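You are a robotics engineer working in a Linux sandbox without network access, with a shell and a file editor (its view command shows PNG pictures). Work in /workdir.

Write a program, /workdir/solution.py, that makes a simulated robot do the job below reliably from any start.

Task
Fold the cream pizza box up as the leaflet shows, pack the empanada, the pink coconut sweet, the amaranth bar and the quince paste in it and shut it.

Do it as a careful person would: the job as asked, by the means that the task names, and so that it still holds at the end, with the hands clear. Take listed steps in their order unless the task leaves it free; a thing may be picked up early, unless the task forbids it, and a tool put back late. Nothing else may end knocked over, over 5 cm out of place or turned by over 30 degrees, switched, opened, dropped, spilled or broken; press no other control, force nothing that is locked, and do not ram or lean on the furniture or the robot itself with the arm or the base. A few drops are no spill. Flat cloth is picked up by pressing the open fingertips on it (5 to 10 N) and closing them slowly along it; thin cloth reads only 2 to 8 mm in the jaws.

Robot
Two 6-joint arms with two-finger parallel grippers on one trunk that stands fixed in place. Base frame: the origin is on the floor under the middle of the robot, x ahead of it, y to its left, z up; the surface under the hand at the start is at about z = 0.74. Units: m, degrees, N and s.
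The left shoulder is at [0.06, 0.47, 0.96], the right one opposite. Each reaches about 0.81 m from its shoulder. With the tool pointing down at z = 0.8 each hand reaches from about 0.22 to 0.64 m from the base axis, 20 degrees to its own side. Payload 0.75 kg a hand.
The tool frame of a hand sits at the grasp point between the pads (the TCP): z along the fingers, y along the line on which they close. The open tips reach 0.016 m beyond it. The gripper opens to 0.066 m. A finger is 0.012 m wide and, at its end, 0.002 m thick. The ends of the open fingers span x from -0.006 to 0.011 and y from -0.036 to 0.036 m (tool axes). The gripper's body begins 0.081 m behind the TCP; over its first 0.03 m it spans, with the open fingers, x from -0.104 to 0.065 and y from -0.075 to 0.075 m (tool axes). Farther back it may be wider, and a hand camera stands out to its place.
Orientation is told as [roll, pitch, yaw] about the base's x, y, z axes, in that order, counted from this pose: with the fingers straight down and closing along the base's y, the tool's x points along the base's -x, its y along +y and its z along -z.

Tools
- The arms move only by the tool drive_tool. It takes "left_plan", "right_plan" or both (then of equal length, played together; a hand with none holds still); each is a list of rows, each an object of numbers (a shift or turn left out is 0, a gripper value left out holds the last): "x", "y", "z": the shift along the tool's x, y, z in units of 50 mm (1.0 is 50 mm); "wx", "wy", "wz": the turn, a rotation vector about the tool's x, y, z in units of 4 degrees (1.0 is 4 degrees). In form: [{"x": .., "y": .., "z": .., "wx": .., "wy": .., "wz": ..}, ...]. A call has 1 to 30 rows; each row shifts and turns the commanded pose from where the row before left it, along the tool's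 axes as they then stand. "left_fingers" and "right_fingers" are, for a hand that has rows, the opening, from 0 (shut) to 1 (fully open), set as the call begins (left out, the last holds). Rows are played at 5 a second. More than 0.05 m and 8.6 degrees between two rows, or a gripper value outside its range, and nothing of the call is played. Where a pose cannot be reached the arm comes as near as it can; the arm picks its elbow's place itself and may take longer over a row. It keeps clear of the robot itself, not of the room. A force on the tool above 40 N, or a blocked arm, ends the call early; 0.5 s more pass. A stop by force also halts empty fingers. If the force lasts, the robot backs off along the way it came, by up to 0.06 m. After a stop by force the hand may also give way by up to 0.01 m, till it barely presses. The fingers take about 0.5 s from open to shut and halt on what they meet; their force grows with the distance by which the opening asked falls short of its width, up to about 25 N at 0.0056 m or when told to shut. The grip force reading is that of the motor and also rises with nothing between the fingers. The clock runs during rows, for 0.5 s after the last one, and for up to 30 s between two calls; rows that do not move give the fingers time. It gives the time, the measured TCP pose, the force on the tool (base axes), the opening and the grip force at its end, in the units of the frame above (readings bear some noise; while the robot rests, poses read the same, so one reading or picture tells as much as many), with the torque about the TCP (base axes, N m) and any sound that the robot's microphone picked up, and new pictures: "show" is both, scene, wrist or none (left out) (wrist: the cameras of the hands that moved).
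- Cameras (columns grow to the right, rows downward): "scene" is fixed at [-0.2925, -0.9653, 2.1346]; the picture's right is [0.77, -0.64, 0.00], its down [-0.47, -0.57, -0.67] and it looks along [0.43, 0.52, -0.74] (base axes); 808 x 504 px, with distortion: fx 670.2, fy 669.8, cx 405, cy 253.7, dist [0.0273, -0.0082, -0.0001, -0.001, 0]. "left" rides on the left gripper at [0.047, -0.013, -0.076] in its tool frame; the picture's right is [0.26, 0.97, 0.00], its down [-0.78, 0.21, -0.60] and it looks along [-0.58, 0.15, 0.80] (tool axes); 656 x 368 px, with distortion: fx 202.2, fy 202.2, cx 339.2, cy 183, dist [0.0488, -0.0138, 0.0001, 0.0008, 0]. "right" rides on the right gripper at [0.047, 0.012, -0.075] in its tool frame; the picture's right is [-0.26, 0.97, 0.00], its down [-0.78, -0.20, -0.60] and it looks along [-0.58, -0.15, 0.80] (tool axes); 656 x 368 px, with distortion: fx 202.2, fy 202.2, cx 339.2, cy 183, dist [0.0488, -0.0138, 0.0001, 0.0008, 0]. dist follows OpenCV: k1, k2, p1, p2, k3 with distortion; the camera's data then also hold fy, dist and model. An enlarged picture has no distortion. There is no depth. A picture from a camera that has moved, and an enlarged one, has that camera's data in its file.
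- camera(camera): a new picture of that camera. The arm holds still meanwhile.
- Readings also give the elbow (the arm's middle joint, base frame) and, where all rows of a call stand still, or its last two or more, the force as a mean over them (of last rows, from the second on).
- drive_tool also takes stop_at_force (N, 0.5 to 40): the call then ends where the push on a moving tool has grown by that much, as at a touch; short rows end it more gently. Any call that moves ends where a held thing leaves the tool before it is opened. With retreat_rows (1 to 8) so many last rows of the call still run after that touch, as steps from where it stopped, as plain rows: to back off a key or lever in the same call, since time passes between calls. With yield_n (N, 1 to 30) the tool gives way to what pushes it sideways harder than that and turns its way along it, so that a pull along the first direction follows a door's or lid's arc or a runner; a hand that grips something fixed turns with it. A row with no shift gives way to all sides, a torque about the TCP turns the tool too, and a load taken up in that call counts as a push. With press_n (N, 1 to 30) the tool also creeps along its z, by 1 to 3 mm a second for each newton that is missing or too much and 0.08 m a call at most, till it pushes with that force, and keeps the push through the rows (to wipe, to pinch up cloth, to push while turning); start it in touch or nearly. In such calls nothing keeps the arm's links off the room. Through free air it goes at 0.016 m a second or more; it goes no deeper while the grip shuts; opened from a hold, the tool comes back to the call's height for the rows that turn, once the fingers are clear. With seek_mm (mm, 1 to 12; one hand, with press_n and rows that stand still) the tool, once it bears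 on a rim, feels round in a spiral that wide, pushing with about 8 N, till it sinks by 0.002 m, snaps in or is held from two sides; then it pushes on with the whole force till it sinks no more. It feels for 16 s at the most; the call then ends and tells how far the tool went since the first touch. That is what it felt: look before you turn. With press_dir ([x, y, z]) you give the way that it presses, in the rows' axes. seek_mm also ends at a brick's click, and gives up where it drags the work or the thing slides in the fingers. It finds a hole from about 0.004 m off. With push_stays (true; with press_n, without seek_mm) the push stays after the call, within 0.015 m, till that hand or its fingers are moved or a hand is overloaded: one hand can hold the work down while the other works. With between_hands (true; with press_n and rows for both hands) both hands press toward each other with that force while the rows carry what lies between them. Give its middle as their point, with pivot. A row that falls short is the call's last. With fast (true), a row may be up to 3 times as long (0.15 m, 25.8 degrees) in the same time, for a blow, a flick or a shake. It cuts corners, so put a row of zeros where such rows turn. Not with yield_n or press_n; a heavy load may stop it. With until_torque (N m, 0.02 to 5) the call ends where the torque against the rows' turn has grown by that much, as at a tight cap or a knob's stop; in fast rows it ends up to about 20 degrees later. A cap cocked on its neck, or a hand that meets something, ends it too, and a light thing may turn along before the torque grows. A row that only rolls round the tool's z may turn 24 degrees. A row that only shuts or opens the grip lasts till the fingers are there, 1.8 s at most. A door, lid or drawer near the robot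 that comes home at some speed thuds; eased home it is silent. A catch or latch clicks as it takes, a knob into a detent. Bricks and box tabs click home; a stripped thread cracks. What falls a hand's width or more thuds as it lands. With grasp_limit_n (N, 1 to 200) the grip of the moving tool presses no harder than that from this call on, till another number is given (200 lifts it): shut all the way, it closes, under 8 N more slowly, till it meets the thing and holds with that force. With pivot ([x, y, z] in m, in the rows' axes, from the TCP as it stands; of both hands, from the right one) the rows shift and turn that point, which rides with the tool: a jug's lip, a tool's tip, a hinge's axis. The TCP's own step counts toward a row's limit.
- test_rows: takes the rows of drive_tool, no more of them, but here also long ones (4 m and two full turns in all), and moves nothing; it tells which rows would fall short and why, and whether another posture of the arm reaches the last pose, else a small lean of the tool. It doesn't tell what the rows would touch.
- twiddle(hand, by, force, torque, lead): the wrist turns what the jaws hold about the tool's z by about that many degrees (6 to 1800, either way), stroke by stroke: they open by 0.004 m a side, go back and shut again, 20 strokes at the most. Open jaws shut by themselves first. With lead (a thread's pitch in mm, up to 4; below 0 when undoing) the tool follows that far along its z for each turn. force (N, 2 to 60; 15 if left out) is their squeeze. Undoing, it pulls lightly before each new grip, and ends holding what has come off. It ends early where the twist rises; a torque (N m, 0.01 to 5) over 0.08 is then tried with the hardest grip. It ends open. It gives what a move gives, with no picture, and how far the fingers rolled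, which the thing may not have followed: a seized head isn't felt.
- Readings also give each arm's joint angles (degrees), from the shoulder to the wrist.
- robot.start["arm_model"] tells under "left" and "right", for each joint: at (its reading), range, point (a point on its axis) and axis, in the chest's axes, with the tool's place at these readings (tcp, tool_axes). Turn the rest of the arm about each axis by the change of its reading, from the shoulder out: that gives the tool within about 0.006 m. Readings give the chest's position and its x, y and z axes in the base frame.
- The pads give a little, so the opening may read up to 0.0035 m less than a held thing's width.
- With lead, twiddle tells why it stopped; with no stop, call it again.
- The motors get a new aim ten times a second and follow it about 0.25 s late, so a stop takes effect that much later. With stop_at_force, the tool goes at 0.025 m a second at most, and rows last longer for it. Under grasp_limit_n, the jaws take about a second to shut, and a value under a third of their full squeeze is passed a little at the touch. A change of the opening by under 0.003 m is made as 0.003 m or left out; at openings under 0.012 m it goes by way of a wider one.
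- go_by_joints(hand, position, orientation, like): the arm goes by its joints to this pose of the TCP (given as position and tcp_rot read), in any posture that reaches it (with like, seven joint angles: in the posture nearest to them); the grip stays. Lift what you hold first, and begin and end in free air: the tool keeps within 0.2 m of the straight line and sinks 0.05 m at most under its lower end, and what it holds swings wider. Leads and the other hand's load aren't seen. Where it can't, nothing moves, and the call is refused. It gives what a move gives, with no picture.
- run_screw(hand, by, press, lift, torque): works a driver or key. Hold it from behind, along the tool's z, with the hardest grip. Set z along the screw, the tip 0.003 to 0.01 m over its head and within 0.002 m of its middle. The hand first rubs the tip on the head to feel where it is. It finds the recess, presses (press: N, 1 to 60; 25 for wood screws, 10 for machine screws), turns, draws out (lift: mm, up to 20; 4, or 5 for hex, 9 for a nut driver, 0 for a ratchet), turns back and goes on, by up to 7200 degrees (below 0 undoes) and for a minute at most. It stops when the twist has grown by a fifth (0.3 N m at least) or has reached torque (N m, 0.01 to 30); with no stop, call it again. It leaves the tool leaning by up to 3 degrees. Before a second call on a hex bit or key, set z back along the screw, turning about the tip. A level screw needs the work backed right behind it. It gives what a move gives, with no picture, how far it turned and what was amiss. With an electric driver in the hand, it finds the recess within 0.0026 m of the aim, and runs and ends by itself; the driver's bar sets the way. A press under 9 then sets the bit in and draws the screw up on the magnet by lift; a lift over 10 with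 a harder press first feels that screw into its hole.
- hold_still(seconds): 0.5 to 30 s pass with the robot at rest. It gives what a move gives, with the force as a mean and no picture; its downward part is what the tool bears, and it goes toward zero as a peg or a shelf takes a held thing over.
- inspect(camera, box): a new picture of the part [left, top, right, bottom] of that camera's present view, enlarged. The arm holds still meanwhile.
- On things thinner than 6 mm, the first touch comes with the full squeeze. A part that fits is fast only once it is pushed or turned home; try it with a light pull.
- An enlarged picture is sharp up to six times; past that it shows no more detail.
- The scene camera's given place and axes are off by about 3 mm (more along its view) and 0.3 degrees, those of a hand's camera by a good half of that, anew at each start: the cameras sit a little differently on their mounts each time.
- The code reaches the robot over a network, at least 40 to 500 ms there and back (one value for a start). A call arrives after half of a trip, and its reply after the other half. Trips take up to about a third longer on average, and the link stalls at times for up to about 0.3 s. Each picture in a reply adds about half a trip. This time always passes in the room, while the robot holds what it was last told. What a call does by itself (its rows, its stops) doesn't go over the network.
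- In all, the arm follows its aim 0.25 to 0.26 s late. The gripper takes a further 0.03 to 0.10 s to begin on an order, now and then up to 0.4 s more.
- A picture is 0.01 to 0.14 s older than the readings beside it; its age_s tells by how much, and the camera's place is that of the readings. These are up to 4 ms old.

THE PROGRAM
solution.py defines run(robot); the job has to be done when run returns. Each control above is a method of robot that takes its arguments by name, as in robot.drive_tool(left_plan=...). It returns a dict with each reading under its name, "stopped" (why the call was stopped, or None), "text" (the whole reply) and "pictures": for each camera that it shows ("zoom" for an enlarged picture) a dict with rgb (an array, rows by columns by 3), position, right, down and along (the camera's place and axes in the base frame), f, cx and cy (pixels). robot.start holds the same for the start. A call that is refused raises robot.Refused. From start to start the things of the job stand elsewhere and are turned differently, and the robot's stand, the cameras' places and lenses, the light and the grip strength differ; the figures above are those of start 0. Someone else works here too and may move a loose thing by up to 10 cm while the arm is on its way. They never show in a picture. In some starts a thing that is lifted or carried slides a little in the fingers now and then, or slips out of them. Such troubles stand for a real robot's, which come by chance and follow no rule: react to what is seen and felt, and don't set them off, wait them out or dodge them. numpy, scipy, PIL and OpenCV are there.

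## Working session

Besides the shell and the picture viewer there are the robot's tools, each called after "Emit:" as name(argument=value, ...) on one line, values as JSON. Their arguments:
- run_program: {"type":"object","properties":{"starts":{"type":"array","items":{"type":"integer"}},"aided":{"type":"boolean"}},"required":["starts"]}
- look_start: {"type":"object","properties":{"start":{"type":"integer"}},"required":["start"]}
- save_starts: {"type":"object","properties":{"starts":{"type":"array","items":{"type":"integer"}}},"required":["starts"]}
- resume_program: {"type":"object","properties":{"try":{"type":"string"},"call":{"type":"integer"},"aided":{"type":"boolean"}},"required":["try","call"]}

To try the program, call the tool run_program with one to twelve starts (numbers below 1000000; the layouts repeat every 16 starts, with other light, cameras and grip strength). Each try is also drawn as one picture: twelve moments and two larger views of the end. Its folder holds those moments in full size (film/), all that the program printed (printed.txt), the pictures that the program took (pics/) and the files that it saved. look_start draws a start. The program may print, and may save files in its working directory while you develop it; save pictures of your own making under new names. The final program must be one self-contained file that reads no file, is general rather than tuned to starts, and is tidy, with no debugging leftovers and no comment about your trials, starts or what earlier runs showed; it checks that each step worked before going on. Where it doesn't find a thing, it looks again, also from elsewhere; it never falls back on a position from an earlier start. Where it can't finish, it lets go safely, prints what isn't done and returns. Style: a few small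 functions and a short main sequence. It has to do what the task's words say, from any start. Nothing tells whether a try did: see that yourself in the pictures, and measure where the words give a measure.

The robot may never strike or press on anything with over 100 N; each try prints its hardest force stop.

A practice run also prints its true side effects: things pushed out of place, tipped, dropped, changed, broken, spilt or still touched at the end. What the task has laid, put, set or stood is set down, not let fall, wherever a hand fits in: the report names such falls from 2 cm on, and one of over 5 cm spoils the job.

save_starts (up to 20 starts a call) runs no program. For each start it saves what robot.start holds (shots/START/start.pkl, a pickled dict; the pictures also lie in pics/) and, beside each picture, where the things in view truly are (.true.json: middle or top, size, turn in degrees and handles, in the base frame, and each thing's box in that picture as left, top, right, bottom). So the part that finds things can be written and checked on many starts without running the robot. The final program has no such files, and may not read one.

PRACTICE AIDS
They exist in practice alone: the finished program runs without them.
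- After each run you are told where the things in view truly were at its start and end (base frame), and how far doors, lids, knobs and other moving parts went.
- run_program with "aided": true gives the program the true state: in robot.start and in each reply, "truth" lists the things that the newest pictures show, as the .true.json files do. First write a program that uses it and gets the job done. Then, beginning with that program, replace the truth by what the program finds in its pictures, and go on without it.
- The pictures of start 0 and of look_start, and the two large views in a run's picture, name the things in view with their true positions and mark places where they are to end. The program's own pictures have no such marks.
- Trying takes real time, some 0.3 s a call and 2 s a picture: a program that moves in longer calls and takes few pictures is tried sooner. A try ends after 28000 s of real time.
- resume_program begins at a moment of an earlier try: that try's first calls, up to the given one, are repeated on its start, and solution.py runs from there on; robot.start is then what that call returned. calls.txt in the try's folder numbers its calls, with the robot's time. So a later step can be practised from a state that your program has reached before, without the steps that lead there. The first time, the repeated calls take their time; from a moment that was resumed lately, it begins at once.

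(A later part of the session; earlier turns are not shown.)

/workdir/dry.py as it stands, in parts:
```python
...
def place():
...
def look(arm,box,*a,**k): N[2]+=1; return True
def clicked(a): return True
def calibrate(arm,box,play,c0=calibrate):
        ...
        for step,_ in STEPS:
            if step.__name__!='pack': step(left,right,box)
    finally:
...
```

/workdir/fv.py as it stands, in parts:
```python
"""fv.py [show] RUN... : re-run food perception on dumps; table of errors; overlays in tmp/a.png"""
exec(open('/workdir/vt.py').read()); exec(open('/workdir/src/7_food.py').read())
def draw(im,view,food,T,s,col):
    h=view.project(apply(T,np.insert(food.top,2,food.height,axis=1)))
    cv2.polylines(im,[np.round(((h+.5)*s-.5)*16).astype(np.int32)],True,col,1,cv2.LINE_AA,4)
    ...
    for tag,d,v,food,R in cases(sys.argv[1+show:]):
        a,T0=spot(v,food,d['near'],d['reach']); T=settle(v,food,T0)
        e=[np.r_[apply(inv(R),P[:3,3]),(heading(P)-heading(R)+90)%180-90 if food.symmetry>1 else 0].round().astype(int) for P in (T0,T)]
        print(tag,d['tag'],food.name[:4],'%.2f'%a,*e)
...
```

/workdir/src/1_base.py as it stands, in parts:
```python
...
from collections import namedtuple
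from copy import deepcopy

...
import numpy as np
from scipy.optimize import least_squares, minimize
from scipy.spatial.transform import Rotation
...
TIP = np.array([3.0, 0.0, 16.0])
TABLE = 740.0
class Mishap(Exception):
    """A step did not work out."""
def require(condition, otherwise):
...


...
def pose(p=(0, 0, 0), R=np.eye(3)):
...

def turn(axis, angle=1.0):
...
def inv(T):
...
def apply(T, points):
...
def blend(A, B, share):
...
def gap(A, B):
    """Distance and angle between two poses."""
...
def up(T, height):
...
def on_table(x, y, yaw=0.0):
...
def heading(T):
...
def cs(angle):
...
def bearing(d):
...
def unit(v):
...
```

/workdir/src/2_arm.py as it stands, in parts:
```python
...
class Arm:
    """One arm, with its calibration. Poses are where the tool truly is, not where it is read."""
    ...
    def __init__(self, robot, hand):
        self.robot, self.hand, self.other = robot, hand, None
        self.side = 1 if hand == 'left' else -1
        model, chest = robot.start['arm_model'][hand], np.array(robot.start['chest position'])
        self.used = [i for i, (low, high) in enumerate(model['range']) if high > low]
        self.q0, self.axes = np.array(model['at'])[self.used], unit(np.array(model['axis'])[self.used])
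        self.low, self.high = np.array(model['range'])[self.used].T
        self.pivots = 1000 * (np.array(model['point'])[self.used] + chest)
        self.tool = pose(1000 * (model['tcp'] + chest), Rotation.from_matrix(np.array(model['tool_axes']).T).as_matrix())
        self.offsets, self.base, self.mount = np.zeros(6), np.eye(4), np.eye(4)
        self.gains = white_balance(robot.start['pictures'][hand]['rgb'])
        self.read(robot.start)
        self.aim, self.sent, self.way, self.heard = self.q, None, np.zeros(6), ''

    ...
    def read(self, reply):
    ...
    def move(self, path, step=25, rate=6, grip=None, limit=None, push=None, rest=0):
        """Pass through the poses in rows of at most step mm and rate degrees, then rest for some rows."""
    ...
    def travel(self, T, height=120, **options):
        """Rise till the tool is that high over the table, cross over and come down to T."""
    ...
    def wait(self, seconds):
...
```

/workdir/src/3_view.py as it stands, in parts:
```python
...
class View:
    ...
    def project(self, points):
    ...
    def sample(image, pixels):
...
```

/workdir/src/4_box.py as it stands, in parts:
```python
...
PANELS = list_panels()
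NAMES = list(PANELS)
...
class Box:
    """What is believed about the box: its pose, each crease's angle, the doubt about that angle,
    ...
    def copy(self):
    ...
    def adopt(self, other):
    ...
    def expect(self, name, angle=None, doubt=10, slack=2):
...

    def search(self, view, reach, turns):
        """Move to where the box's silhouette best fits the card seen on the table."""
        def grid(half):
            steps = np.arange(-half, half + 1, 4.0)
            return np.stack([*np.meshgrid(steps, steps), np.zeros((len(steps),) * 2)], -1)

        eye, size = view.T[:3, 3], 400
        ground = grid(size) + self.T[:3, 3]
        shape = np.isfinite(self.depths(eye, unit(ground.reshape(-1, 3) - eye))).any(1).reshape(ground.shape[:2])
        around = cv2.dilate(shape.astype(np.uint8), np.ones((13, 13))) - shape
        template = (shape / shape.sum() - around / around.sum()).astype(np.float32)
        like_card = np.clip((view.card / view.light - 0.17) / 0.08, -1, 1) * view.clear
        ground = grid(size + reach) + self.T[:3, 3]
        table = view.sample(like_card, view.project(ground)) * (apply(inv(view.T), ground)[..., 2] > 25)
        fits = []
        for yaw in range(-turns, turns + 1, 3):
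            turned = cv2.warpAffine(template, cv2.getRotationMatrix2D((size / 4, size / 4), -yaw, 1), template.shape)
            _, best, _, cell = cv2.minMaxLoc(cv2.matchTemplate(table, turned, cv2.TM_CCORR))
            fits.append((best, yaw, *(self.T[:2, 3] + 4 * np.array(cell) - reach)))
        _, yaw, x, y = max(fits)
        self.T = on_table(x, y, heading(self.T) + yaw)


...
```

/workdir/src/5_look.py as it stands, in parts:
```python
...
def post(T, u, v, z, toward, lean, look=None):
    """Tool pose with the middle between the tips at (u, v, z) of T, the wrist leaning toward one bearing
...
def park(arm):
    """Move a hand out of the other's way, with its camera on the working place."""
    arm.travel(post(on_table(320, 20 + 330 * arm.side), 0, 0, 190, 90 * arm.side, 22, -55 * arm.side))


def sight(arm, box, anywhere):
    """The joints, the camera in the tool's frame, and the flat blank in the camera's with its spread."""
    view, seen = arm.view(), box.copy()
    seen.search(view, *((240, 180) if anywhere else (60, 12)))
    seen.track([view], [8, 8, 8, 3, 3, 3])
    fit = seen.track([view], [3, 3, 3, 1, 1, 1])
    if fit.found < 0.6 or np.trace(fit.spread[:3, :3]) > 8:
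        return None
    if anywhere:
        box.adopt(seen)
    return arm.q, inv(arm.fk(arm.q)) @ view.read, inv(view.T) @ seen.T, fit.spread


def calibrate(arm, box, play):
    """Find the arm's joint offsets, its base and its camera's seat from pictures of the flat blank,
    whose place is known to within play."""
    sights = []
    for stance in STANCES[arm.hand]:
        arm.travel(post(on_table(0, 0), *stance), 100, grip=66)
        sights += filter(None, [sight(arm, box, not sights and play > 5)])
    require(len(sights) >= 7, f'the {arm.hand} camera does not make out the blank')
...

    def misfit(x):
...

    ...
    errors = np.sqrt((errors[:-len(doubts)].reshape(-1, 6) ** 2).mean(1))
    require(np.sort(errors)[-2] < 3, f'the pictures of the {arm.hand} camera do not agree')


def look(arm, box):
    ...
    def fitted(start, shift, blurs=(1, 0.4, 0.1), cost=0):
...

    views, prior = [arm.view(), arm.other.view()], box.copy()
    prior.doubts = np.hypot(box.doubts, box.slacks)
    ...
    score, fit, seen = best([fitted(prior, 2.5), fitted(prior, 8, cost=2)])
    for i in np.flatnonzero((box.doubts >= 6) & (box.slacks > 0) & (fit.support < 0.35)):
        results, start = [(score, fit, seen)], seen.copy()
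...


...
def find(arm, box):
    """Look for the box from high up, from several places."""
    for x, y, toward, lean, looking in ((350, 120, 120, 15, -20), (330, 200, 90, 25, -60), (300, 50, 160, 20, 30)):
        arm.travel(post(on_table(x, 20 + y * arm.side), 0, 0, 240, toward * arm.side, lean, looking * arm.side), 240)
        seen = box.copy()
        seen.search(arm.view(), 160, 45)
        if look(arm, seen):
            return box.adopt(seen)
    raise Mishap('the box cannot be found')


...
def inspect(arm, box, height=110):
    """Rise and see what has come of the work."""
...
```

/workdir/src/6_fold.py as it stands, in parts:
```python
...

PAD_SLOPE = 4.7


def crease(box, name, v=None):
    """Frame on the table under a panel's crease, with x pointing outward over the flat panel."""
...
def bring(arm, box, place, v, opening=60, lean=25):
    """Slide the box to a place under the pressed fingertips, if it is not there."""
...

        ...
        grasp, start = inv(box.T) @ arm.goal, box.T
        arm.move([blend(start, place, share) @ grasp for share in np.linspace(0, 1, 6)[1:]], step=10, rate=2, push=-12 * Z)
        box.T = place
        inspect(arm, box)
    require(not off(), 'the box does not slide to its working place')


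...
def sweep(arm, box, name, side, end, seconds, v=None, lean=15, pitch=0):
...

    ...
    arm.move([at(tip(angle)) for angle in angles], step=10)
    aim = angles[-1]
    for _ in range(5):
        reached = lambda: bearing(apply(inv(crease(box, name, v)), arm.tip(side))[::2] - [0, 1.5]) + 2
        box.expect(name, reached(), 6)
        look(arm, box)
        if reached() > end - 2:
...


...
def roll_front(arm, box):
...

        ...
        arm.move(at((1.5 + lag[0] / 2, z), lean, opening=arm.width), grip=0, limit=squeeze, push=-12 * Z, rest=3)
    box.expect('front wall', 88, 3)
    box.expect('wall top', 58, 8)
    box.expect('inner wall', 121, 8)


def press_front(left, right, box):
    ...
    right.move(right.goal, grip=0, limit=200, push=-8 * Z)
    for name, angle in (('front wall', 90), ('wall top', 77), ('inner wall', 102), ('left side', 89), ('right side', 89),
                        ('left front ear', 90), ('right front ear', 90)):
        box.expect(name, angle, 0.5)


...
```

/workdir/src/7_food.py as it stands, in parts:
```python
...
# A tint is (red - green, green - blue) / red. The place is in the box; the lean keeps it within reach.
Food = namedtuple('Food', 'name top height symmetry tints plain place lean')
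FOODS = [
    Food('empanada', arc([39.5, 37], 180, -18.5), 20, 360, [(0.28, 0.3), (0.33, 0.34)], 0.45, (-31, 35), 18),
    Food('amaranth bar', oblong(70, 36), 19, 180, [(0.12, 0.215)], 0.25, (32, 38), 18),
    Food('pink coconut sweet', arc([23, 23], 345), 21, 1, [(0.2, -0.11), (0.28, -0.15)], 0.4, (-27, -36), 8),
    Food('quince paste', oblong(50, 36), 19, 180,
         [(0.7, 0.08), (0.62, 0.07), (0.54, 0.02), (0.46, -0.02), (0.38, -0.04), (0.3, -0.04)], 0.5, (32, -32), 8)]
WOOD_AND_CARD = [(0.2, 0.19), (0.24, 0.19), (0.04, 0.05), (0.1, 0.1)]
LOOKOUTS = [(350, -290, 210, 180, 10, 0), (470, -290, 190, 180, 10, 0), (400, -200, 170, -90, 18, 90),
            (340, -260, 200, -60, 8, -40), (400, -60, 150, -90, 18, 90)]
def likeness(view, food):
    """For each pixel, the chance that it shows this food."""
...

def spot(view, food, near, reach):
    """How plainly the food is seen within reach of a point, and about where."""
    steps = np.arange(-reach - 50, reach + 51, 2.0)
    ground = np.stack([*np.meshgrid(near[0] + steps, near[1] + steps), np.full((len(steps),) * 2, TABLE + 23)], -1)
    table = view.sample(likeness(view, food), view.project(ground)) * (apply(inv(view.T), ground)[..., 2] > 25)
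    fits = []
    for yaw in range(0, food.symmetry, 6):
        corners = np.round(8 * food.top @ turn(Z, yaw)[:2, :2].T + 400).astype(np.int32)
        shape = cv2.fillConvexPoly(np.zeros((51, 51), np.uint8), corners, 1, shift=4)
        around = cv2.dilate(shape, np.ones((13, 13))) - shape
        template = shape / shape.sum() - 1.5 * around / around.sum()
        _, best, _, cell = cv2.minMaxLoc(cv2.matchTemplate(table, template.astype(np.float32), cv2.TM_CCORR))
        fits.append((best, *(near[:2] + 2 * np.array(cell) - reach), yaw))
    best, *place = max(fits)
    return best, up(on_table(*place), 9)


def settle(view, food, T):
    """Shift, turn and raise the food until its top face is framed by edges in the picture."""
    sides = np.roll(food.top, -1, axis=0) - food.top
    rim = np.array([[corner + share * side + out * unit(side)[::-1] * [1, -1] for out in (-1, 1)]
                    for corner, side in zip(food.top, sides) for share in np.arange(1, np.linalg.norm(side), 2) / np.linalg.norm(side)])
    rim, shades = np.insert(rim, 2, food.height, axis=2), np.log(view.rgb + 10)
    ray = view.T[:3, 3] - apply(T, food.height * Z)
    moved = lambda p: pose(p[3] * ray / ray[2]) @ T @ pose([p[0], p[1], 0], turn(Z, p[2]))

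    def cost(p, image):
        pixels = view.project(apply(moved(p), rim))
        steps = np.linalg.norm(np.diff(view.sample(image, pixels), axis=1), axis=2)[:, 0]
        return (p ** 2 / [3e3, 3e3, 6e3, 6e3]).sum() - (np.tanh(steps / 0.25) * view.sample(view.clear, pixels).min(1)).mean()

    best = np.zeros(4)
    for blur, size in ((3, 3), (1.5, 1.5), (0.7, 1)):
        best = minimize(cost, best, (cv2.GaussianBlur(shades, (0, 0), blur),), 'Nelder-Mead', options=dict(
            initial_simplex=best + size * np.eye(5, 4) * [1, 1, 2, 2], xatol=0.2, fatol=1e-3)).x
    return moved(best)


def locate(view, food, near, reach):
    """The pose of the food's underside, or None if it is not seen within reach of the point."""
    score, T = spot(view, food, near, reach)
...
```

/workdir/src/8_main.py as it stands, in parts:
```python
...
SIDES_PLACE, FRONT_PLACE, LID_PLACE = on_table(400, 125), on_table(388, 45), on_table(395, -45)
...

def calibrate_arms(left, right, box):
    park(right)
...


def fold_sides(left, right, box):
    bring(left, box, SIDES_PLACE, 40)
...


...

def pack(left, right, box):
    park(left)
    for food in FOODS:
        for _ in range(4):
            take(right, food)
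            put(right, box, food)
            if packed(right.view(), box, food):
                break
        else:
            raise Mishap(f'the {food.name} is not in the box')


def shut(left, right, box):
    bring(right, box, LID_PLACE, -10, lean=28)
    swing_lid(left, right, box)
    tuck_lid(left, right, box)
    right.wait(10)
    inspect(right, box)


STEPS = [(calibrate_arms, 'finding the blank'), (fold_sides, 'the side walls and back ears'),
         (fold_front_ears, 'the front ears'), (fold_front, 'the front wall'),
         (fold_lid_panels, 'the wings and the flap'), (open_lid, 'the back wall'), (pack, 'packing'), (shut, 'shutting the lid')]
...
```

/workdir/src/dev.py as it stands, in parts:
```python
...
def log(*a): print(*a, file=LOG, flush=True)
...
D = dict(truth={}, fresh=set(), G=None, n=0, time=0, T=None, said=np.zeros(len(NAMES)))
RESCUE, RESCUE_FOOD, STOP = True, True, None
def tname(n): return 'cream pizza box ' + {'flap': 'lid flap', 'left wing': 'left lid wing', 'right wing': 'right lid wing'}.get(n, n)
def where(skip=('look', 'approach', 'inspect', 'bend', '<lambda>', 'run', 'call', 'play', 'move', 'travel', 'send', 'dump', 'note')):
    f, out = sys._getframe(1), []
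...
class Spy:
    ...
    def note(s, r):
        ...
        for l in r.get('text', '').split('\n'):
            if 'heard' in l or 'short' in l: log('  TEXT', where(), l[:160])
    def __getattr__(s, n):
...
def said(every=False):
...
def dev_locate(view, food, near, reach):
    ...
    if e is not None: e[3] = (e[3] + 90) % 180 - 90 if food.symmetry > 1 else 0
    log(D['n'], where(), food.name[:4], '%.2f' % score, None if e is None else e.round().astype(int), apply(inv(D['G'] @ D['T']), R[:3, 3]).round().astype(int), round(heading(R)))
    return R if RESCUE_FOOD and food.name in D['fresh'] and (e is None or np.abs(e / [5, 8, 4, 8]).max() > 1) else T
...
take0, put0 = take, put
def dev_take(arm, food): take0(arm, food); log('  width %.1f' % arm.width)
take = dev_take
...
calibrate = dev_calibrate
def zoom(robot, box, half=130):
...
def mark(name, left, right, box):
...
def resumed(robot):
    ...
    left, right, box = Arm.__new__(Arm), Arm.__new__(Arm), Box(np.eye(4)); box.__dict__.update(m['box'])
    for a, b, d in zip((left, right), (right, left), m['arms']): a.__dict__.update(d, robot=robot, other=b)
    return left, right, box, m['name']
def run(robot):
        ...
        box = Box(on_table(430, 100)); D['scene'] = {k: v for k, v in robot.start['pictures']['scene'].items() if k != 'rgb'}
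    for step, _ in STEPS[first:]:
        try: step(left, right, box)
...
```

```bash
cd /workdir; python3 - <<'E'
def sub(p,*pairs):
    s=open('src/'+p).read()
    for a,b in zip(pairs[::2],pairs[1::2]):
        assert s.count(a)==1,(p,a,s.count(a)); s=s.replace(a,b)
    open('src/'+p,'w').write(s)
sub('1_base.py','least_squares, minimize','least_squares')
sub('2_arm.py',"self.offsets, self.base, self.mount = np.zeros(6), np.eye(4), np.eye(4)","self.offsets, self.base, self.mount, self.calibrated = np.zeros(6), np.eye(4), np.eye(4), False")
sub('5_look.py',
"arm.travel(post(on_table(320, 20 + 330 * arm.side), 0, 0, 190, 90 * arm.side, 22, -55 * arm.side))",
"arm.travel(post(on_table(320, 20 + 270 * arm.side), 0, 0, 240, 100 * arm.side, 30, -70 * arm.side), grip=66)",
"    sights = []\n","    arm.offsets, arm.base, arm.mount, arm.calibrated, sights = np.zeros(6), np.eye(4), np.eye(4), False, []\n",
"do not agree')\n","do not agree')\n    arm.calibrated = True\n",
"views, prior = [arm.view(), arm.other.view()], box.copy()","views, prior = [each.view() for each in (arm, arm.other) if each.calibrated], box.copy()",
"""    for i in np.flatnonzero((box.doubts >= 6)""","""    if fit.found < 0.5:
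        moved = [prior.searched(view, 120, 36) for view in views]
        score, fit, seen = best([(score, fit, seen)] + [fitted(start, 8, cost=12) for start in moved])
    for i in np.flatnonzero((box.doubts >= 6)""",
"""    view, seen = arm.view(), box.copy()
    seen.search(view, *((240, 180) if anywhere else (60, 12)))
""","""    view = arm.view()
    seen = box.searched(view, *((240, 180) if anywhere else (60, 12)))
""",
"""        seen = box.copy()
        seen.search(arm.view(), 160, 45)
        if look(arm, seen):
            return box.adopt(seen)
""","""        if look(arm, box):
            return
""",
'''"""Look for the box from high up, from several places."""
''','''"""Look for the box from high up, from several places, and doubt every crease that is not locked."""
    for name, angle, slack in zip(NAMES[1:], box.angles[1:], box.slacks[1:]):
        if slack > 0 or angle < 50:
            box.expect(name, doubt=8)
''',
"looking * arm.side), 240)","looking * arm.side), 240, grip=66)")
sub('4_box.py','''    def search(self, view, reach, turns):
        """Move to where the box's silhouette best fits the card seen on the table."""''','''    def searched(self, view, reach, turns):
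        """A copy, moved to where its silhouette best fits the card seen on the table."""''',
"        self.T = on_table(x, y, heading(self.T) + yaw)\n","        moved = self.copy()\n        moved.T = on_table(x, y, heading(self.T) + yaw)\n        return moved\n")
sub('6_fold.py',
"""        arm.move([blend(start, place, share) @ grasp for share in np.linspace(0, 1, 6)[1:]], step=10, rate=2, push=-12 * Z)
        box.T = place
""","""        arm.move([blend(start, place, share) @ grasp for share in np.linspace(0, 1, 6)[1:]], step=10, rate=2,
                 push=4 * unit(place[:3, 3] - start[:3, 3]) - 12 * Z)
        box.T = place
""",
"""    aim = angles[-1]
""","""    aim = angles[-1]
    for child, (parent, *_) in PANELS.items():
        if parent == name:
            box.expect(child, -8, 5, 5)
""",
"""    box.expect('front wall', 88, 3)
    box.expect('wall top', 58, 8)
    box.expect('inner wall', 121, 8)
""","""    for name, angle in LOCKED.items():
        box.expect(name, angle, 2)
    box.expect('wall top', 58, 5)
    box.expect('inner wall', 121, 5)
""",
"""    for name, angle in (('front wall', 90), ('wall top', 77), ('inner wall', 102), ('left side', 89), ('right side', 89),
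                        ('left front ear', 90), ('right front ear', 90)):
        box.expect(name, angle, 0.5)
""","""    for name, angle in LOCKED.items():
        box.expect(name, angle, 0.7, 0)
""",
"PAD_SLOPE = 4.7\n","""PAD_SLOPE = 4.7
LOCKED = {'front wall': 90, 'wall top': 78, 'inner wall': 101, 'left side': 89, 'right side': 89,
          'left front ear': 90, 'right front ear': 90}
""")
s=open('src/7_food.py').read()
s=s[:s.index('def spot(')]+'''def spot(view, food, near, reach):
    """How plainly the food is seen within reach of a point and on its level, and the pose of its underside."""
    steps = np.arange(-reach - 50, reach + 51, 2.0)
    ground = np.stack([*np.meshgrid(steps, steps), np.full((len(steps),) * 2, 14)], -1) + near
    table = view.sample(likeness(view, food), view.project(ground)) * (apply(inv(view.T), ground)[..., 2] > 25)
    fits = []
    for yaw in range(0, food.symmetry, 4):
        corners = np.round(8 * food.top @ turn(Z, yaw)[:2, :2].T + 400).astype(np.int32)
        shape = cv2.fillConvexPoly(np.zeros((51, 51), np.uint8), corners, 1, shift=4)
        around = cv2.dilate(shape, np.ones((13, 13))) - shape
        template = shape / shape.sum() - 1.5 * around / around.sum()
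        _, best, _, cell = cv2.minMaxLoc(cv2.matchTemplate(table, template.astype(np.float32), cv2.TM_CCORR))
        fits.append((best, 2 * cell[0] - reach, 2 * cell[1] - reach, yaw))
    best, x, y, yaw = max(fits)
    return best, pose(near + [x, y, 0], turn(Z, yaw))


def locate(view, food, near, reach):
    score, T = spot(view, food, near, reach)
    return T if score > food.plain else None


def grasp(food, T, ahead):
    """Tool pose that takes the food across its width, with the camera looking roughly along a bearing."""
    look = 0 if cs(heading(T) - ahead)[0] > 0 else 180
    return post(T, 0, 0, 4.5, look + 180, food.lean, look)


def hover(arm, food):
    """Find the food and stop above it, where it is seen to lie still; give the pose that takes it."""
    for lookout in LOOKOUTS * 2:
        arm.travel(post(on_table(0, 0), *lookout), 130, grip=66)
        T, ahead = locate(arm.view(), food, np.array([450, -230, TABLE + BOARD]), 260), 30
        for _ in range(3):
            if T is None:
                break
            goal = grasp(food, T, ahead)
            arm.travel(up(goal, 55), 90)
            T, ahead = locate(arm.view(), food, T[:3, 3], 120), heading(-goal)
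            if T is not None and gap(grasp(food, T, ahead), goal)[0] < 15:
                return grasp(food, T, ahead)
    raise Mishap(f'the {food.name} cannot be found')


def holding(arm):
    return 12 < arm.width < 52


def take(arm, food):
    """Feel with the open fingers whether the food lies on the board or lower, and take it gently."""
    goal = hover(arm, food)
    arm.move([up(goal, 30), goal], step=8)
    arm.move(up(goal, -10), step=2.5)
    if arm.T[2, 3] < goal[2, 3] - 7:
        goal = up(goal @ pose([-4, 0, 0]), -7.5)
    arm.move(goal, rest=1)
    arm.move(goal, grip=0, limit=4, rest=7)
    arm.move(up(goal, 30), step=8)
    return goal


def set_down(arm, T):
    arm.move(up(T, 10), step=10)
    arm.move(T, step=3, rest=1)
    arm.move(T, grip=arm.width + 8, rest=3)
    arm.move([T @ pose([0, 0, -30]), up(T @ pose([0, 0, -30]), 45)], step=10)


def put(arm, box, food):
    """Carry the food low up to the box, lift it over the front wall and set it down in its place."""
    at = lambda z, v=food.place[1]: grasp(food, box.T @ pose([food.place[0], v, z], turn(Z, 90)), heading(box.T) + 90)
    for path in (lambda: [at(39, -145), at(62, -140), at(62)], lambda: at(62)):
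        require(look(arm, box), 'the box is not where it was')
        if not holding(arm):
            return
        arm.move(path(), step=18)
    set_down(arm, at(3))


def packed(view, box, food):
    """Whether the food lies in the box, clear of where the wings and the flap come down."""
    T = locate(view, food, apply(box.T, 3 * Z), 70)
    if T is None:
        return False
    u, v, _ = apply(inv(box.T) @ T, np.insert(food.top, 2, 0, axis=1)).T
    return np.abs(u).max() < 72 and -70 < v.min() and v.max() < 88


def pack_one(arm, box, food):
    for _ in range(4):
        taken = take(arm, food)
        try:
            put(arm, box, food)
        except Mishap:
            if holding(arm):
                arm.travel(up(taken, 30), 90)
                set_down(arm, taken)
            raise
        if packed(arm.view(), box, food):
            return
    raise Mishap(f'the {food.name} is not in the box')
'''
s=s.replace("'name top height symmetry","'name top symmetry").replace("-18.5), 20, 360","-18.5), 360").replace("(70, 36), 19, 180","(70, 36), 180").replace("345), 21, 1","345), 1").replace("(50, 36), 19, 180","(50, 36), 180").replace("WOOD_AND_CARD = [","BOARD = 9\nWOOD_AND_CARD = [")
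open('src/7_food.py','w').write(s)
s=open('src/8_main.py').read()
a,b=s.index('def calibrate_arms'),s.index('def fold_sides')
s=s[:a]+'''def calibrate_left(left, right, box):
    park(right)
    calibrate(left, box, 30)


def calibrate_right(left, right, box):
    bring(left, box, SIDES_PLACE, 40)
    park(left)
    calibrate(right, box, 0.7)
    right.calibrated, before = False, box.copy()
    require(look(left, box) and gap(box.T, before.T)[0] < 6, 'the blank has been moved')
    right.calibrated = True
    box.adopt(before)


'''+s[b:]
a,b=s.index('def pack('),s.index('def shut(')
s=s[:a]+'''def pack(left, right, box):
    def missing():
        right.travel(post(box.T, 0, 45, 130, -90, 18, 90), grip=66)
        require(look(right, box), 'the box is not where it was')
        view = right.view()
        return [food for food in FOODS if not packed(view, box, food)]

    bring(right, box, LID_PLACE, -10, lean=28)
    park(left)
    for food in missing():
        pack_one(right, box, food)
    require(not missing(), 'not all of the food is in the box')


'''+s[b:]
s=s.replace('''def shut(left, right, box):
    bring(right, box, LID_PLACE, -10, lean=28)
''','''def shut(left, right, box):
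''').replace('''    right.wait(10)
    inspect(right, box)
''','''    right.wait(10)
    inspect(right, box)
    require(box['back wall'] > 82 and box['back wall'] + box['lid'] > 175, 'the lid does not stay shut')
''')
s=s[:s.index('STEPS = ')]+'''STEPS = [(calibrate_left, 'finding the blank'), (calibrate_right, 'bringing it within reach'),
         (fold_sides, 'the side walls and back ears'), (fold_front_ears, 'the front ears'), (fold_front, 'the front wall'),
         (fold_lid_panels, 'the wings and the flap'), (open_lid, 'the back wall'), (pack, 'packing'), (shut, 'shutting the lid')]


def withdraw(left, right):
    """Let go, draw both hands back along their fingers and park them."""
    for arm in (left, right):
        with suppress(Mishap):
            arm.move(arm.T, grip=arm.width + 20, limit=200, rest=2)
            arm.move(arm.T @ pose([0, 0, -50]), step=10)
    for arm in (left, right):
        with suppress(Mishap):
            park(arm)


def attempt(step, left, right, box):
    """Do a step; after a mishap let go, look afresh and try again."""
    for failures in range(4):
        try:
            if failures and left.calibrated:
                find(left, box)
            step(left, right, box)
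            return True
        except Mishap as mishap:
            print(f'{step.__name__}: {mishap}')
            withdraw(left, right)
    return False


def run(robot):
    left, right = Arm(robot, 'left'), Arm(robot, 'right')
    left.other, right.other = right, left
    box = Box(on_table(430, 100))
    for done, (step, _) in enumerate(STEPS):
        if not attempt(step, left, right, box):
            return print('Not done: ' + '; '.join(words for _, words in STEPS[done:]))
    print('The box is folded, packed and shut.')


'''
open('src/8_main.py','w').write(s)
sub('1_base.py',"from copy import","from contextlib import suppress\nfrom copy import")
s=open('src/dev.py').read()
a=s.index("    for step, _ in STEPS[first:]:")
s=s[:a]+'''    def dev_step(step):
        def dev_wrapped(*a):
            try: step(*a)
            except Mishap as e:
                import traceback
                zoom(robot, box); robot.camera(camera='scene')
                log('MISHAP', e, '<'.join('%s:%d' % (f.name, f.lineno) for f in traceback.extract_tb(e.__traceback__)[:0:-1] if f.name not in ('require', '<lambda>') and f.name[:4] != 'dev_'), said(True))
                D['mishaps'] = D.get('mishaps', 0) + 1
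                if D['mishaps'] > MISHAPS: raise StopIteration
                raise
        dev_wrapped.__name__ = step.__name__
        return dev_wrapped
    for step, _ in STEPS[first:]:
        try:
            if not attempt(dev_step(step), left, right, box): return log('FAILED', step.__name__)
        except StopIteration: return log('FAILED', step.__name__)
        mark(step.__name__, left, right, box)
        if step.__name__ == STOP: break
    zoom(robot, box)
'''
s=s.replace("RESCUE, RESCUE_FOOD, STOP = True, True, None","RESCUE, RESCUE_FOOD, STOP, MISHAPS = True, False, None, 2")
s=s.replace("def dev_take(arm, food): take0(arm, food); log('  width %.1f' % arm.width)","def dev_take(arm, food): T = take0(arm, food); log('  width %.1f z %.1f' % (arm.width, apply(T, TIP)[2] - TABLE)); return T")
s=s.replace("for a, b, d in zip((left, right), (right, left), m['arms']): a.__dict__.update(d, robot=robot, other=b)","for a, b, d in zip((left, right), (right, left), m['arms']): a.__dict__.update(dict(calibrated=True), **d, robot=robot, other=b)")
s=s.replace("""    log(D['n'], where(), food.name[:4], '%.2f' % score, None if e""","""    if (e is None) != (where() == 'packed' and np.abs(apply(inv(D['G'] @ D['T']), R[:3, 3])).max() > 80) or e is not None and np.abs(e / [4, 4, 4, 6]).max() > 1 or where() == 'packed' and score > .2: log(D['n'], where(), food.name[:4], '%.2f' % score, None if e""")
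s=s.replace("if 'heard' in l or 'short' in l: log('  TEXT', where(), l[:160])","if 'heard' in l or 'short' in l: log('  TEXT', D['time'], l[:160])").replace("skip=('look',","skip=('note', 'look',")
open('src/dev.py','w').write(s)
s=open('fv.py').read().replace('food.height','20').replace("d['near'],d['reach']); T=settle(v,food,T0)","np.r_[d['near'],749][:3],d['reach']); T=T0").replace("for P in (T0,T)]","for P in (T,)]"); open('fv.py','w').write(s)
s=open('dry.py').read().replace("def clicked","def hover(arm,food):\n    for l in LOOKOUTS: arm.travel(post(on_table(0,0),*l),130,grip=66)\n    g=grasp(food,up(on_table(*FOODAT),9),30); arm.travel(up(g,55),90); return g\nFOODAT=(597,-330,113)\ndef holding(a): return True\nPK=[]\ndef packed(v,b,f): PK.append(1); return len(PK)>4\nArm.view=lambda a:None\ndef clicked").replace("if step.__name__!='pack': step(left,right,box)","step(left,right,box)")
open('dry.py','w').write(s)
E
./b.sh dev; python3 dry.py 2>&1 | cut -c1-170
```

```text
18:05:43
calibrate:43<calibrate_left:17 l -reach=-570
sweep:109<fold_sides:37 l platf=15
sweep:110<fold_sides:37 l platf=13
sweep:124<fold_sides:37 apart=35
sweep:109<fold_sides:38 l -reach=-573
sweep:110<fold_sides:38 l -reach=-568
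crimp:87<fold_front_ears:46 r low=40; r -reach=-573
nudge:157<fold_front_ears:49 r -reach=-568
nudge:158<fold_front_ears:49 r -reach=-567
curl_front:192<fold_front:55 r -reach=-566
roll_front:224<fold_front:56 r -reach=-577; apart=36
roll_front:226<fold_front:56 r -reach=-586; apart=27
press_front:236<fold_front:57 apart=29
press_front:247<fold_front:57 r -reach=-586
pinch_ear:176<fold_front:59 apart=34
fold_front:60 r -reach=-586
fold_front:61 r -reach=-583
park:22<bring:51<fold_lid_panels:65 r -reach=-583
hold:38<fold_lid_panels:71 r -reach=-566
hold:39<fold_lid_panels:71 r low=41
hold:40<fold_lid_panels:71 r low=41
sweep:110<fold_lid_panels:72 l platf=20
hold:38<open_lid:80 r -reach=-566
lift_lid:271<open_lid:81 l -reach=-580
lift_lid:273<open_lid:81 l -reach=-568
take:84<pack_one:124<pack:96 r -reach=-571
take:85<pack_one:124<pack:96 r -reach=-570
take:86<pack_one:124<pack:96 r -reach=-568
take:89<pack_one:124<pack:96 r -reach=-567
take:90<pack_one:124<pack:96 r -reach=-567
take:91<pack_one:124<pack:96 r -reach=-567
swing_lid:315<shut:101 l card=1
tuck_lid:335<shut:102 apart=35
moves, rows, looks [419, 3352, 88]
```

Emit:
run_program(starts=[10,11,5], aided=true)

```text
start 10: the program ran to its end; ended at 296 s after 169 calls; force stops 0; side effects: none; picture: runs/058_start10/film.png
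truly, at the start (base frame, m): cream pizza box middle [0.517, 0.189, 0.741], turned -29.0 degrees; empanada middle [0.442, -0.297, 0.759], turned 152.0 degrees; cream pizza box inside top [0.518, 0.19, 0.743], turned -29.0 degrees; pink coconut sweet middle [0.477, -0.217, 0.759], turned 62.0 degrees; amaranth bar middle [0.568, -0.266, 0.758], turned 148.0 degrees; quince paste middle [0.534, -0.343, 0.758], turned 156.0 degrees; sweets board middle [0.505, -0.28, 0.744], turned 62.0 degrees; cream pizza box left front ear middle [0.37, 0.141, 0.741], turned to -0.0 degrees (shut 90.0, open 0.0); cream pizza box inner wall middle [0.437, 0.043, 0.741], turned to 0.0 degrees (shut 90.0, open 0.0); cream pizza box wall top middle [0.45, 0.067, 0.741], turned to -0.0 degrees (shut 90.0, open 0.0); cream pizza box front wall middle [0.464, 0.091, 0.741], turned to -0.0 degrees (shut 90.0, open 0.0); cream pizza box left side middle [0.424, 0.24, 0.741], turned to 0.0 degrees (shut 90.0, open 0.0); cream pizza box right front ear middle [0.556, 0.039, 0.741], turned to -0.0 degrees (shut 90.0, open 0.0)
truly, at the end (base frame, m): cream pizza box middle [0.39, 0.131, 0.742], turned -11.0 degrees; empanada middle [0.442, -0.297, 0.759], turned 152.0 degrees; cream pizza box inside top [0.391, 0.132, 0.743], turned -11.0 degrees; pink coconut sweet middle [0.477, -0.217, 0.759], turned 62.0 degrees; amaranth bar middle [0.568, -0.266, 0.758], turned 148.0 degrees; quince paste middle [0.534, -0.343, 0.758], turned 156.0 degrees; cream pizza box back wall middle [0.412, 0.24, 0.741], turned to -0.0 degrees (shut 90.0, open 0.0); cream pizza box left side middle [0.286, 0.151, 0.742], turned to 0.1 degrees (shut 90.0, open 0.0); cream pizza box right side middle [0.494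, 0.11, 0.742], turned to 0.0 degrees (shut 90.0, open 0.0); cream pizza box left back ear middle [0.308, 0.26, 0.742], turned to 0.1 degrees (shut 90.0, open 0.0); cream pizza box right back ear middle [0.516, 0.218, 0.742], turned to 0.0 degrees (shut 90.0, open 0.0); cream pizza box front wall middle [0.368, 0.021, 0.742], turned to 0.1 degrees (shut 90.0, open 0.0); cream pizza box lid middle [0.433, 0.344, 0.741], turned to 0.0 degrees (shut 90.0, open 0.0); cream pizza box wall top middle [0.363, -0.006, 0.742], turned to -0.0 degrees (shut 90.0, open 0.0); cream pizza box left front ear middle [0.264, 0.041, 0.742], turned to 0.0 degrees (shut 90.0, open 0.0); cream pizza box right front ear middle [0.472, -0.001, 0.742], turned to 0.0 degrees (shut 90.0, open 0.0)
truly, parts that move: cream pizza box left front ear turns from 90 (shut) to 0 (open) degrees: -0 at the start, -0 to -0 on the way, 0 at the end; cream pizza box inner wall turns from 90 (shut) to 0 (open) degrees: 0 at the start, 0 to 0 on the way, -0 at the end; cream pizza box wall top turns from 90 (shut) to 0 (open) degrees: -0 at the start, -0 to -0 on the way, -0 at the end; cream pizza box front wall turns from 90 (shut) to 0 (open) degrees: -0 at the start, -0 to 0.2 on the way, 0.1 at the end; cream pizza box left side turns from 90 (shut) to 0 (open) degrees: 0 at the start, 0 to 0.1 on the way, 0.1 at the end; cream pizza box right front ear turns from 90 (shut) to 0 (open) degrees: -0 at the start, -0 to -0 on the way, 0 at the end; cream pizza box right side turns from 90 (shut) to 0 (open) degrees: 0 at the start, 0 to 0 on the way, 0 at the end; cream pizza box back wall turns from 90 (shut) to 0 (open) degrees: -0 at the start, -0 to -0 on the way, -0 at the end
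calibrate_right: the box does not slide to its working place
calibrate_right: the box does not slide to its working place

start 11: the program ran to its end; ended at 178 s after 88 calls; force stops 0; side effects: none; picture: runs/058_start11/film.png
truly, at the start (base frame, m): cream pizza box middle [0.382, 0.055, 0.741], turned 52.0 degrees; empanada middle [0.377, -0.336, 0.759], turned 178.0 degrees; cream pizza box inside top [0.381, 0.056, 0.743], turned 52.0 degrees; pink coconut sweet middle [0.374, -0.249, 0.759], turned 88.0 degrees; amaranth bar middle [0.477, -0.253, 0.758], turned 174.0 degrees; quince paste middle [0.48, -0.337, 0.758], turned -178.0 degrees; sweets board middle [0.427, -0.293, 0.744], turned 88.0 degrees; cream pizza box left side middle [0.316, -0.028, 0.741], turned to 0.0 degrees (shut 90.0, open 0.0); cream pizza box left back ear middle [0.23, 0.041, 0.741], turned to 0.0 degrees (shut 90.0, open 0.0); cream pizza box back wall middle [0.295, 0.124, 0.741], turned to -0.0 degrees (shut 90.0, open 0.0); cream pizza box left front ear middle [0.405, -0.098, 0.741], turned to -0.0 degrees (shut 90.0, open 0.0); cream pizza box front wall middle [0.469, -0.014, 0.741], turned to -0.0 degrees (shut 90.0, open 0.0); cream pizza box left lid wing middle [0.15, 0.117, 0.741], turned to 0.0 degrees (shut 90.0, open 0.0); cream pizza box wall top middle [0.491, -0.031, 0.741], turned to -0.0 degrees (shut 90.0, open 0.0); cream pizza box lid middle [0.212, 0.19, 0.741], turned to -0.0 degrees (shut 90.0, open 0.0); cream pizza box right side middle [0.448, 0.138, 0.741], turned to -0.0 degrees (shut 90.0, open 0.0)
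truly, at the end (base frame, m): cream pizza box middle [0.382, 0.055, 0.741], turned 52.0 degrees; empanada middle [0.377, -0.336, 0.759], turned 178.0 degrees; cream pizza box inside top [0.381, 0.056, 0.743], turned 52.0 degrees; pink coconut sweet middle [0.374, -0.249, 0.759], turned 88.0 degrees; amaranth bar middle [0.477, -0.253, 0.758], turned 174.0 degrees; quince paste middle [0.48, -0.337, 0.758], turned -178.0 degrees; cream pizza box back wall middle [0.295, 0.124, 0.741], turned to -0.0 degrees (shut 90.0, open 0.0); cream pizza box left back ear middle [0.23, 0.041, 0.741], turned to 0.0 degrees (shut 90.0, open 0.0); cream pizza box right back ear middle [0.361, 0.207, 0.741], turned to 0.0 degrees (shut 90.0, open 0.0); cream pizza box lid middle [0.212, 0.19, 0.741], turned to -0.0 degrees (shut 90.0, open 0.0); cream pizza box left lid wing middle [0.15, 0.117, 0.741], turned to 0.0 degrees (shut 90.0, open 0.0); cream pizza box right lid wing middle [0.269, 0.267, 0.741], turned to 0.0 degrees (shut 90.0, open 0.0); cream pizza box left side middle [0.316, -0.028, 0.741], turned to 0.0 degrees (shut 90.0, open 0.0); cream pizza box right side middle [0.448, 0.138, 0.741], turned to -0.0 degrees (shut 90.0, open 0.0); cream pizza box front wall middle [0.469, -0.014, 0.741], turned to -0.0 degrees (shut 90.0, open 0.0); cream pizza box left front ear middle [0.405, -0.098, 0.741], turned to -0.0 degrees (shut 90.0, open 0.0)
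truly, parts that move: cream pizza box left side turns from 90 (shut) to 0 (open) degrees: 0 at the start, 0 to 0 on the way, 0 at the end; cream pizza box left back ear turns from 90 (shut) to 0 (open) degrees: 0 at the start, 0 to 0 on the way, 0 at the end; cream pizza box back wall turns from 90 (shut) to 0 (open) degrees: -0 at the start, -0 to -0 on the way, -0 at the end; cream pizza box left front ear turns from 90 (shut) to 0 (open) degrees: -0 at the start, -0 to -0 on the way, -0 at the end; cream pizza box front wall turns from 90 (shut) to 0 (open) degrees: -0 at the start, -0 to -0 on the way, -0 at the end; cream pizza box left lid wing turns from 90 (shut) to 0 (open) degrees: 0 at the start, 0 to 0 on the way, 0 at the end; cream pizza box wall top turns from 90 (shut) to 0 (open) degrees: -0 at the start, -0 to -0 on the way, -0 at the end; cream pizza box lid turns from 90 (shut) to 0 (open) degrees: -0 at the start, -0 to -0 on the way, -0 at the end
calibrate_left: the left camera does not make out the blank
calibrate_left: the left camera does not make out the blank

start 5: the program ran to its end; ended at 1426 s after 774 calls; force stops 0; side effects: none; picture: runs/058_start5/film.png
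truly, at the start (base frame, m): cream pizza box middle [0.449, 0.079, 0.741], turned 15.0 degrees; empanada middle [0.457, -0.247, 0.759], turned 40.0 degrees; cream pizza box inside top [0.449, 0.081, 0.743], turned 15.0 degrees; pink coconut sweet middle [0.517, -0.309, 0.759], turned -50.0 degrees; amaranth bar middle [0.438, -0.375, 0.758], turned 36.0 degrees; quince paste middle [0.379, -0.314, 0.758], turned 44.0 degrees; sweets board middle [0.448, -0.312, 0.744], turned -50.0 degrees; cream pizza box left side middle [0.347, 0.051, 0.741], turned to 0.0 degrees (shut 90.0, open 0.0); cream pizza box left back ear middle [0.318, 0.158, 0.741], turned to 0.0 degrees (shut 90.0, open 0.0); cream pizza box left front ear middle [0.377, -0.057, 0.741], turned to -0.0 degrees (shut 90.0, open 0.0); cream pizza box back wall middle [0.42, 0.186, 0.741], turned to -0.0 degrees (shut 90.0, open 0.0); cream pizza box inner wall middle [0.493, -0.082, 0.741], turned to 0.0 degrees (shut 90.0, open 0.0); cream pizza box front wall middle [0.479, -0.028, 0.741], turned to -0.0 degrees (shut 90.0, open 0.0); cream pizza box left lid wing middle [0.298, 0.266, 0.741], turned to 0.0 degrees (shut 90.0, open 0.0); cream pizza box wall top middle [0.486, -0.055, 0.741], turned to -0.0 degrees (shut 90.0, open 0.0); cream pizza box lid middle [0.392, 0.289, 0.741], turned to 0.0 degrees (shut 90.0, open 0.0)
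truly, at the end (base frame, m): cream pizza box middle [0.401, -0.034, 0.741], turned 3.0 degrees; empanada middle [0.366, 0.002, 0.753], turned 93.0 degrees; cream pizza box inside top [0.401, -0.032, 0.743], turned 3.0 degrees; pink coconut sweet middle [0.372, -0.068, 0.753], turned 43.0 degrees; amaranth bar middle [0.429, 0.004, 0.752], turned 93.0 degrees; quince paste middle [0.434, -0.062, 0.752], turned 93.0 degrees; cream pizza box left back ear middle [0.341, 0.046, 0.767], turned to 89.1 degrees (shut 90.0, open 0.0); cream pizza box right back ear middle [0.45, 0.052, 0.767], turned to 91.6 degrees (shut 90.0, open 0.0); cream pizza box lid middle [0.39, 0.139, 0.839], turned to 8.4 degrees (shut 90.0, open 0.0); cream pizza box back wall middle [0.395, 0.071, 0.758], turned to 42.9 degrees (shut 90.0, open 0.0); cream pizza box left lid wing middle [0.317, 0.122, 0.853], turned to 96.8 degrees (shut 90.0, open 0.0); cream pizza box right lid wing middle [0.467, 0.131, 0.853], turned to 93.9 degrees (shut 90.0, open 0.0); cream pizza box left side middle [0.319, -0.039, 0.766], turned to 88.8 degrees (shut 90.0, open 0.0); cream pizza box right side middle [0.483, -0.029, 0.766], turned to 88.8 degrees (shut 90.0, open 0.0); cream pizza box lid flap middle [0.388, 0.182, 0.921], turned to 61.4 degrees (shut 90.0, open 0.0); cream pizza box wall top middle [0.406, -0.117, 0.791], turned to 78.0 degrees (shut 90.0, open 0.0)
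truly, parts that move: cream pizza box left side turns from 90 (shut) to 0 (open) degrees: 0 at the start, 0 to 141 on the way, 88.8 at the end; cream pizza box left back ear turns from 90 (shut) to 0 (open) degrees: 0 at the start, -13.4 to 151.6 on the way, 89.1 at the end; cream pizza box left front ear turns from 90 (shut) to 0 (open) degrees: -0 at the start, -23.4 to 136.2 on the way, 89.6 at the end; cream pizza box back wall turns from 90 (shut) to 0 (open) degrees: -0 at the start, -0.1 to 90.5 on the way, 42.9 at the end; cream pizza box inner wall turns from 90 (shut) to 0 (open) degrees: 0 at the start, -0.1 to 139.3 on the way, 101 at the end; cream pizza box front wall turns from 90 (shut) to 0 (open) degrees: -0 at the start, -0.1 to 90.6 on the way, 89.5 at the end; cream pizza box left lid wing turns from 90 (shut) to 0 (open) degrees: 0 at the start, 0 to 164.7 on the way, 96.8 at the end; cream pizza box wall top turns from 90 (shut) to 0 (open) degrees: -0 at the start, -0 to 80.2 on the way, 78 at the end
calibrate_right: the box does not slide to its working place
calibrate_right: the box does not slide to its working place
```

```bash
cd /workdir; for D in $(ls -td runs/*/ | head -3 | tac); do echo $D; cut -c1-150 $D/log.txt; grep -A12 Traceback $D/printed.txt | tail -4; done
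```

```text
runs/058_start11/
cal left [0. 0. 0. 0. 0. 0.] [0. 0. 0. 0. 0. 0.] [12.   7.5  0.9]
MISHAP the left camera does not make out the blank calibrate:629<calibrate_left:1209 
cal left [0. 0. 0. 0. 0. 0.] [0. 0. 0. 0. 0. 0.] [12.3  7.7  0.8]
MISHAP the left camera does not make out the blank calibrate:629<calibrate_left:1209 
cal left [0. 0. 0. 0. 0. 0.] [0. 0. 0. 0. 0. 0.] [12.4  7.6  0.9]
MISHAP the left camera does not make out the blank calibrate:629<calibrate_left:1209 
FAILED calibrate_left
runs/058_start10/
cal left [-0.3 -0.  -0.   2.5 -0.8  4.1] [-1.2 -0.6 -0.8 -0.  -0.   0. ] [ 3.8 -4.  -0.5]
MARK calibrate_left 52.5 [517. 189.] -29  07:51
3 bring  moved [  3   1 -16]
5 bring  moved [-14   0 -13]
7 bring  moved [-11   0 -13]
9 bring  moved [-12   1 -13]
MISHAP the box does not slide to its working place bring:762<calibrate_right:1213 
12 bring  moved [-10   1 -13] | OFF [-1  0  0] WT+168
14 bring  moved [-10   1 -12]
16 bring  moved [-10   1 -12]
18 bring  moved [ -9   1 -12]
MISHAP the box does not slide to its working place bring:762<calibrate_right:1213 
19 find:WR  | OFF [0 0 0] WT-10 IW+13 SL+84
21 bring  moved [-10   1 -12]
23 bring  moved [-10   2 -12]
25 bring  moved [ -9   2 -12]
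27 bring  moved [ -9   2 -12]
MISHAP the box does not slide to its working place bring:762<calibrate_right:1213 
FAILED calibrate_right
runs/058_start5/
cal left [-0.   0.7 -0.3  1.1  0.9 -1.3] [-0.5 -1.2  0.3  0.   0.   0. ] [-4.9 -1.6 -0.6]
MARK calibrate_left 50.5 [449.  79.] 15  07:50
3 bring  moved [ 7 -3  9]
5 bring  moved [ 5 -2  8]
7 bring  moved [ 5 -4  8]
9 bring  moved [ 4 -2  7]
MISHAP the box does not slide to its working place bring:762<calibrate_right:1213 
12 bring  moved [ 3 -2  7]
13 hold  | OFF [0 1 0] WT+159
14 bring  moved [ 1 -1  6]
16 bring  moved [2 1 6]
18 bring  moved [-2 -4  5]
MISHAP the box does not slide to its working place bring:762<calibrate_right:1213 
19 find:WR  | OFF [1 0 0] BL+161
21 bring  moved [4 3 4]
22 hold  | OFF [-1  5  1]
23 bring  moved [-1 -3  4]
cal right [-0.2  0.1  0.4 -1.5  2.8 -2. ] [ 0.5  0.4  1.1 -0.   0.  -0. ] [-4.5 -2.4 -0.4]
25 calibrate_right  | OFF [0 0 0] WL+120
MARK calibrate_right 306.9 [403. 125.] 4  12:37
27 crimp:SR SR12
28 crimp:SL  | OFF [ 0 -1  0] WL+123
29 crimp:SL SL12
32 sweep:SL SL110 | OFF [1 1 0] BL-7
33 sweep:SL SL136 FL-16
34 sweep:SL FL-20 BL-7
35 sweep:SL SL84 FL-10 BL-1 | OFF [3 1 0] FL-7
37 sweep:SR SR99 moved [-5  1  2] | OFF [1 2 0] BR-8
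38 sweep:SR SR131 FR-8
39 sweep:SR FR-12
40 sweep:SR SR138 FR-19 BR-5 | OFF [0 1 0] BW+7 FL+104
41 sweep:SR SR85 FR-12
43 turn_ear:left SL77 BL78
45 turn_ear:righ SR76 BR79 | OFF [0 0 0] FL+10
MARK fold_sides 548.3 [403. 124.] 6 SL77 FL-10 BL78 SR76 FR-12 BR79 18:34
47 bring BL65 BR67 | OFF [1 4 1] BL+7 BR+7
50 crimp:IW  | OFF [0 1 0] IW+6
52 crimp:IW  | OFF [0 0 0] IW+6
56 crimp:IW WT4 IW10 | OFF [0 0 0] WT-6 IW+10
58 crimp:IW IW22
60 turn_ear:left FL78
62 turn_ear:righ SL84
63 turn_ear:righ FR78 | OFF [-1 -1  1] IW+7
MARK fold_front_ears 806.6 [395.  49.] 1 WT6 IW22 SL84 FL78 BL65 SR85 FR78 BR67 25:08
67 curl_front FW10 WT8 IW83 | OFF [ 0 -1  0] WT-7
69 press_front FW90 WT59 IW120 SL88 FL90 SR88 FR90
  TEXT 932.1 heard: click, click
70 pinch_ear:left WT80 IW100
71 pinch_ear:left BL89
73 pinch_ear:righ BR92
MARK fold_front 981.1 [395.  48.] 0 FW90 WT78 IW101 SL89 FL90 BL89 SR89 FR90 BR92 30:03
75 bring  moved [-1  8  1]
76 crimp:WR  | OFF [ 1 -1  0] LF+114
77 crimp:WR WR13
79 crimp:LF LF12
81 crimp:WL WL12
84 sweep:WL BL95 WL118 moved [-4 -2 -3] | OFF [3 0 1] WL+13
85 sweep:WL WL164
86 sweep:WL WL97
88 sweep:WR BR96 WR88 moved [4 3 4]
89 sweep:WR WR159
90 sweep:WR WR94
92 sweep:LF LF79
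93 sweep:LF LF98
94 sweep:LF LF102
95 sweep:LF LF61
MARK fold_lid_panels 1179.5 [403. -31.] 4 FW90 WT78 IW101 LF61 SL89 FL90 BL93 WL97 SR89 FR90 BR97 WR94 34:40
96 hold BL89 BR92
98 lift_lid BW20
100 prop_lid BW43 LID22
MARK open_lid 1264.6 [401. -34.] 3 FW90 WT78 IW101 BW43 LID22 LF61 SL89 FL90 BL89 WL97 SR89 FR90 BR92 WR94 36:38
102 missing LID8
107 hover empa 0.79 [-4  1  0  1] [  43 -216    9] 39
  width 35.6 z 15.4
111 packed empa 0.83 [-3  1  0  0] [-33  38   3] 92
112 hover amar 0.52 [ 1 -6  0 -3] [  17 -343    9] 35
  width 34.6 z 15.4
114 put  | OFF [ 1 -3  0]
116 packed amar 0.81 [ 0 -1  0  0] [30 36  3] 92
  width 44.8 z 14.3
120 put  | OFF [ 0 -4  0]
121 packed pink 0.83 [ 1 -1  0  0] [-31 -32   3] 42
  width 31.0 z 14.3
124 put  | OFF [ 0 -4  0]
126 packed quin 0.89 [ 0 -2  0  0] [ 31 -30   3] 92
128 packed empa 0.66 [ 1 -2  0  4] [-33  38   3] 92
129 packed amar 0.75 [2 1 0 0] [30 36  3] 92
130 packed pink 0.00 None [-31 -32   3] 42
131 packed quin 0.00 None [ 31 -30   3] 92
MISHAP not all of the food is in the box pack:1289 FW90 WT78 IW101 BW43 LID8 LF61 SL89 FL90 BL89 WL97 SR89 FR90 BR92 WR94
FAILED pack
```

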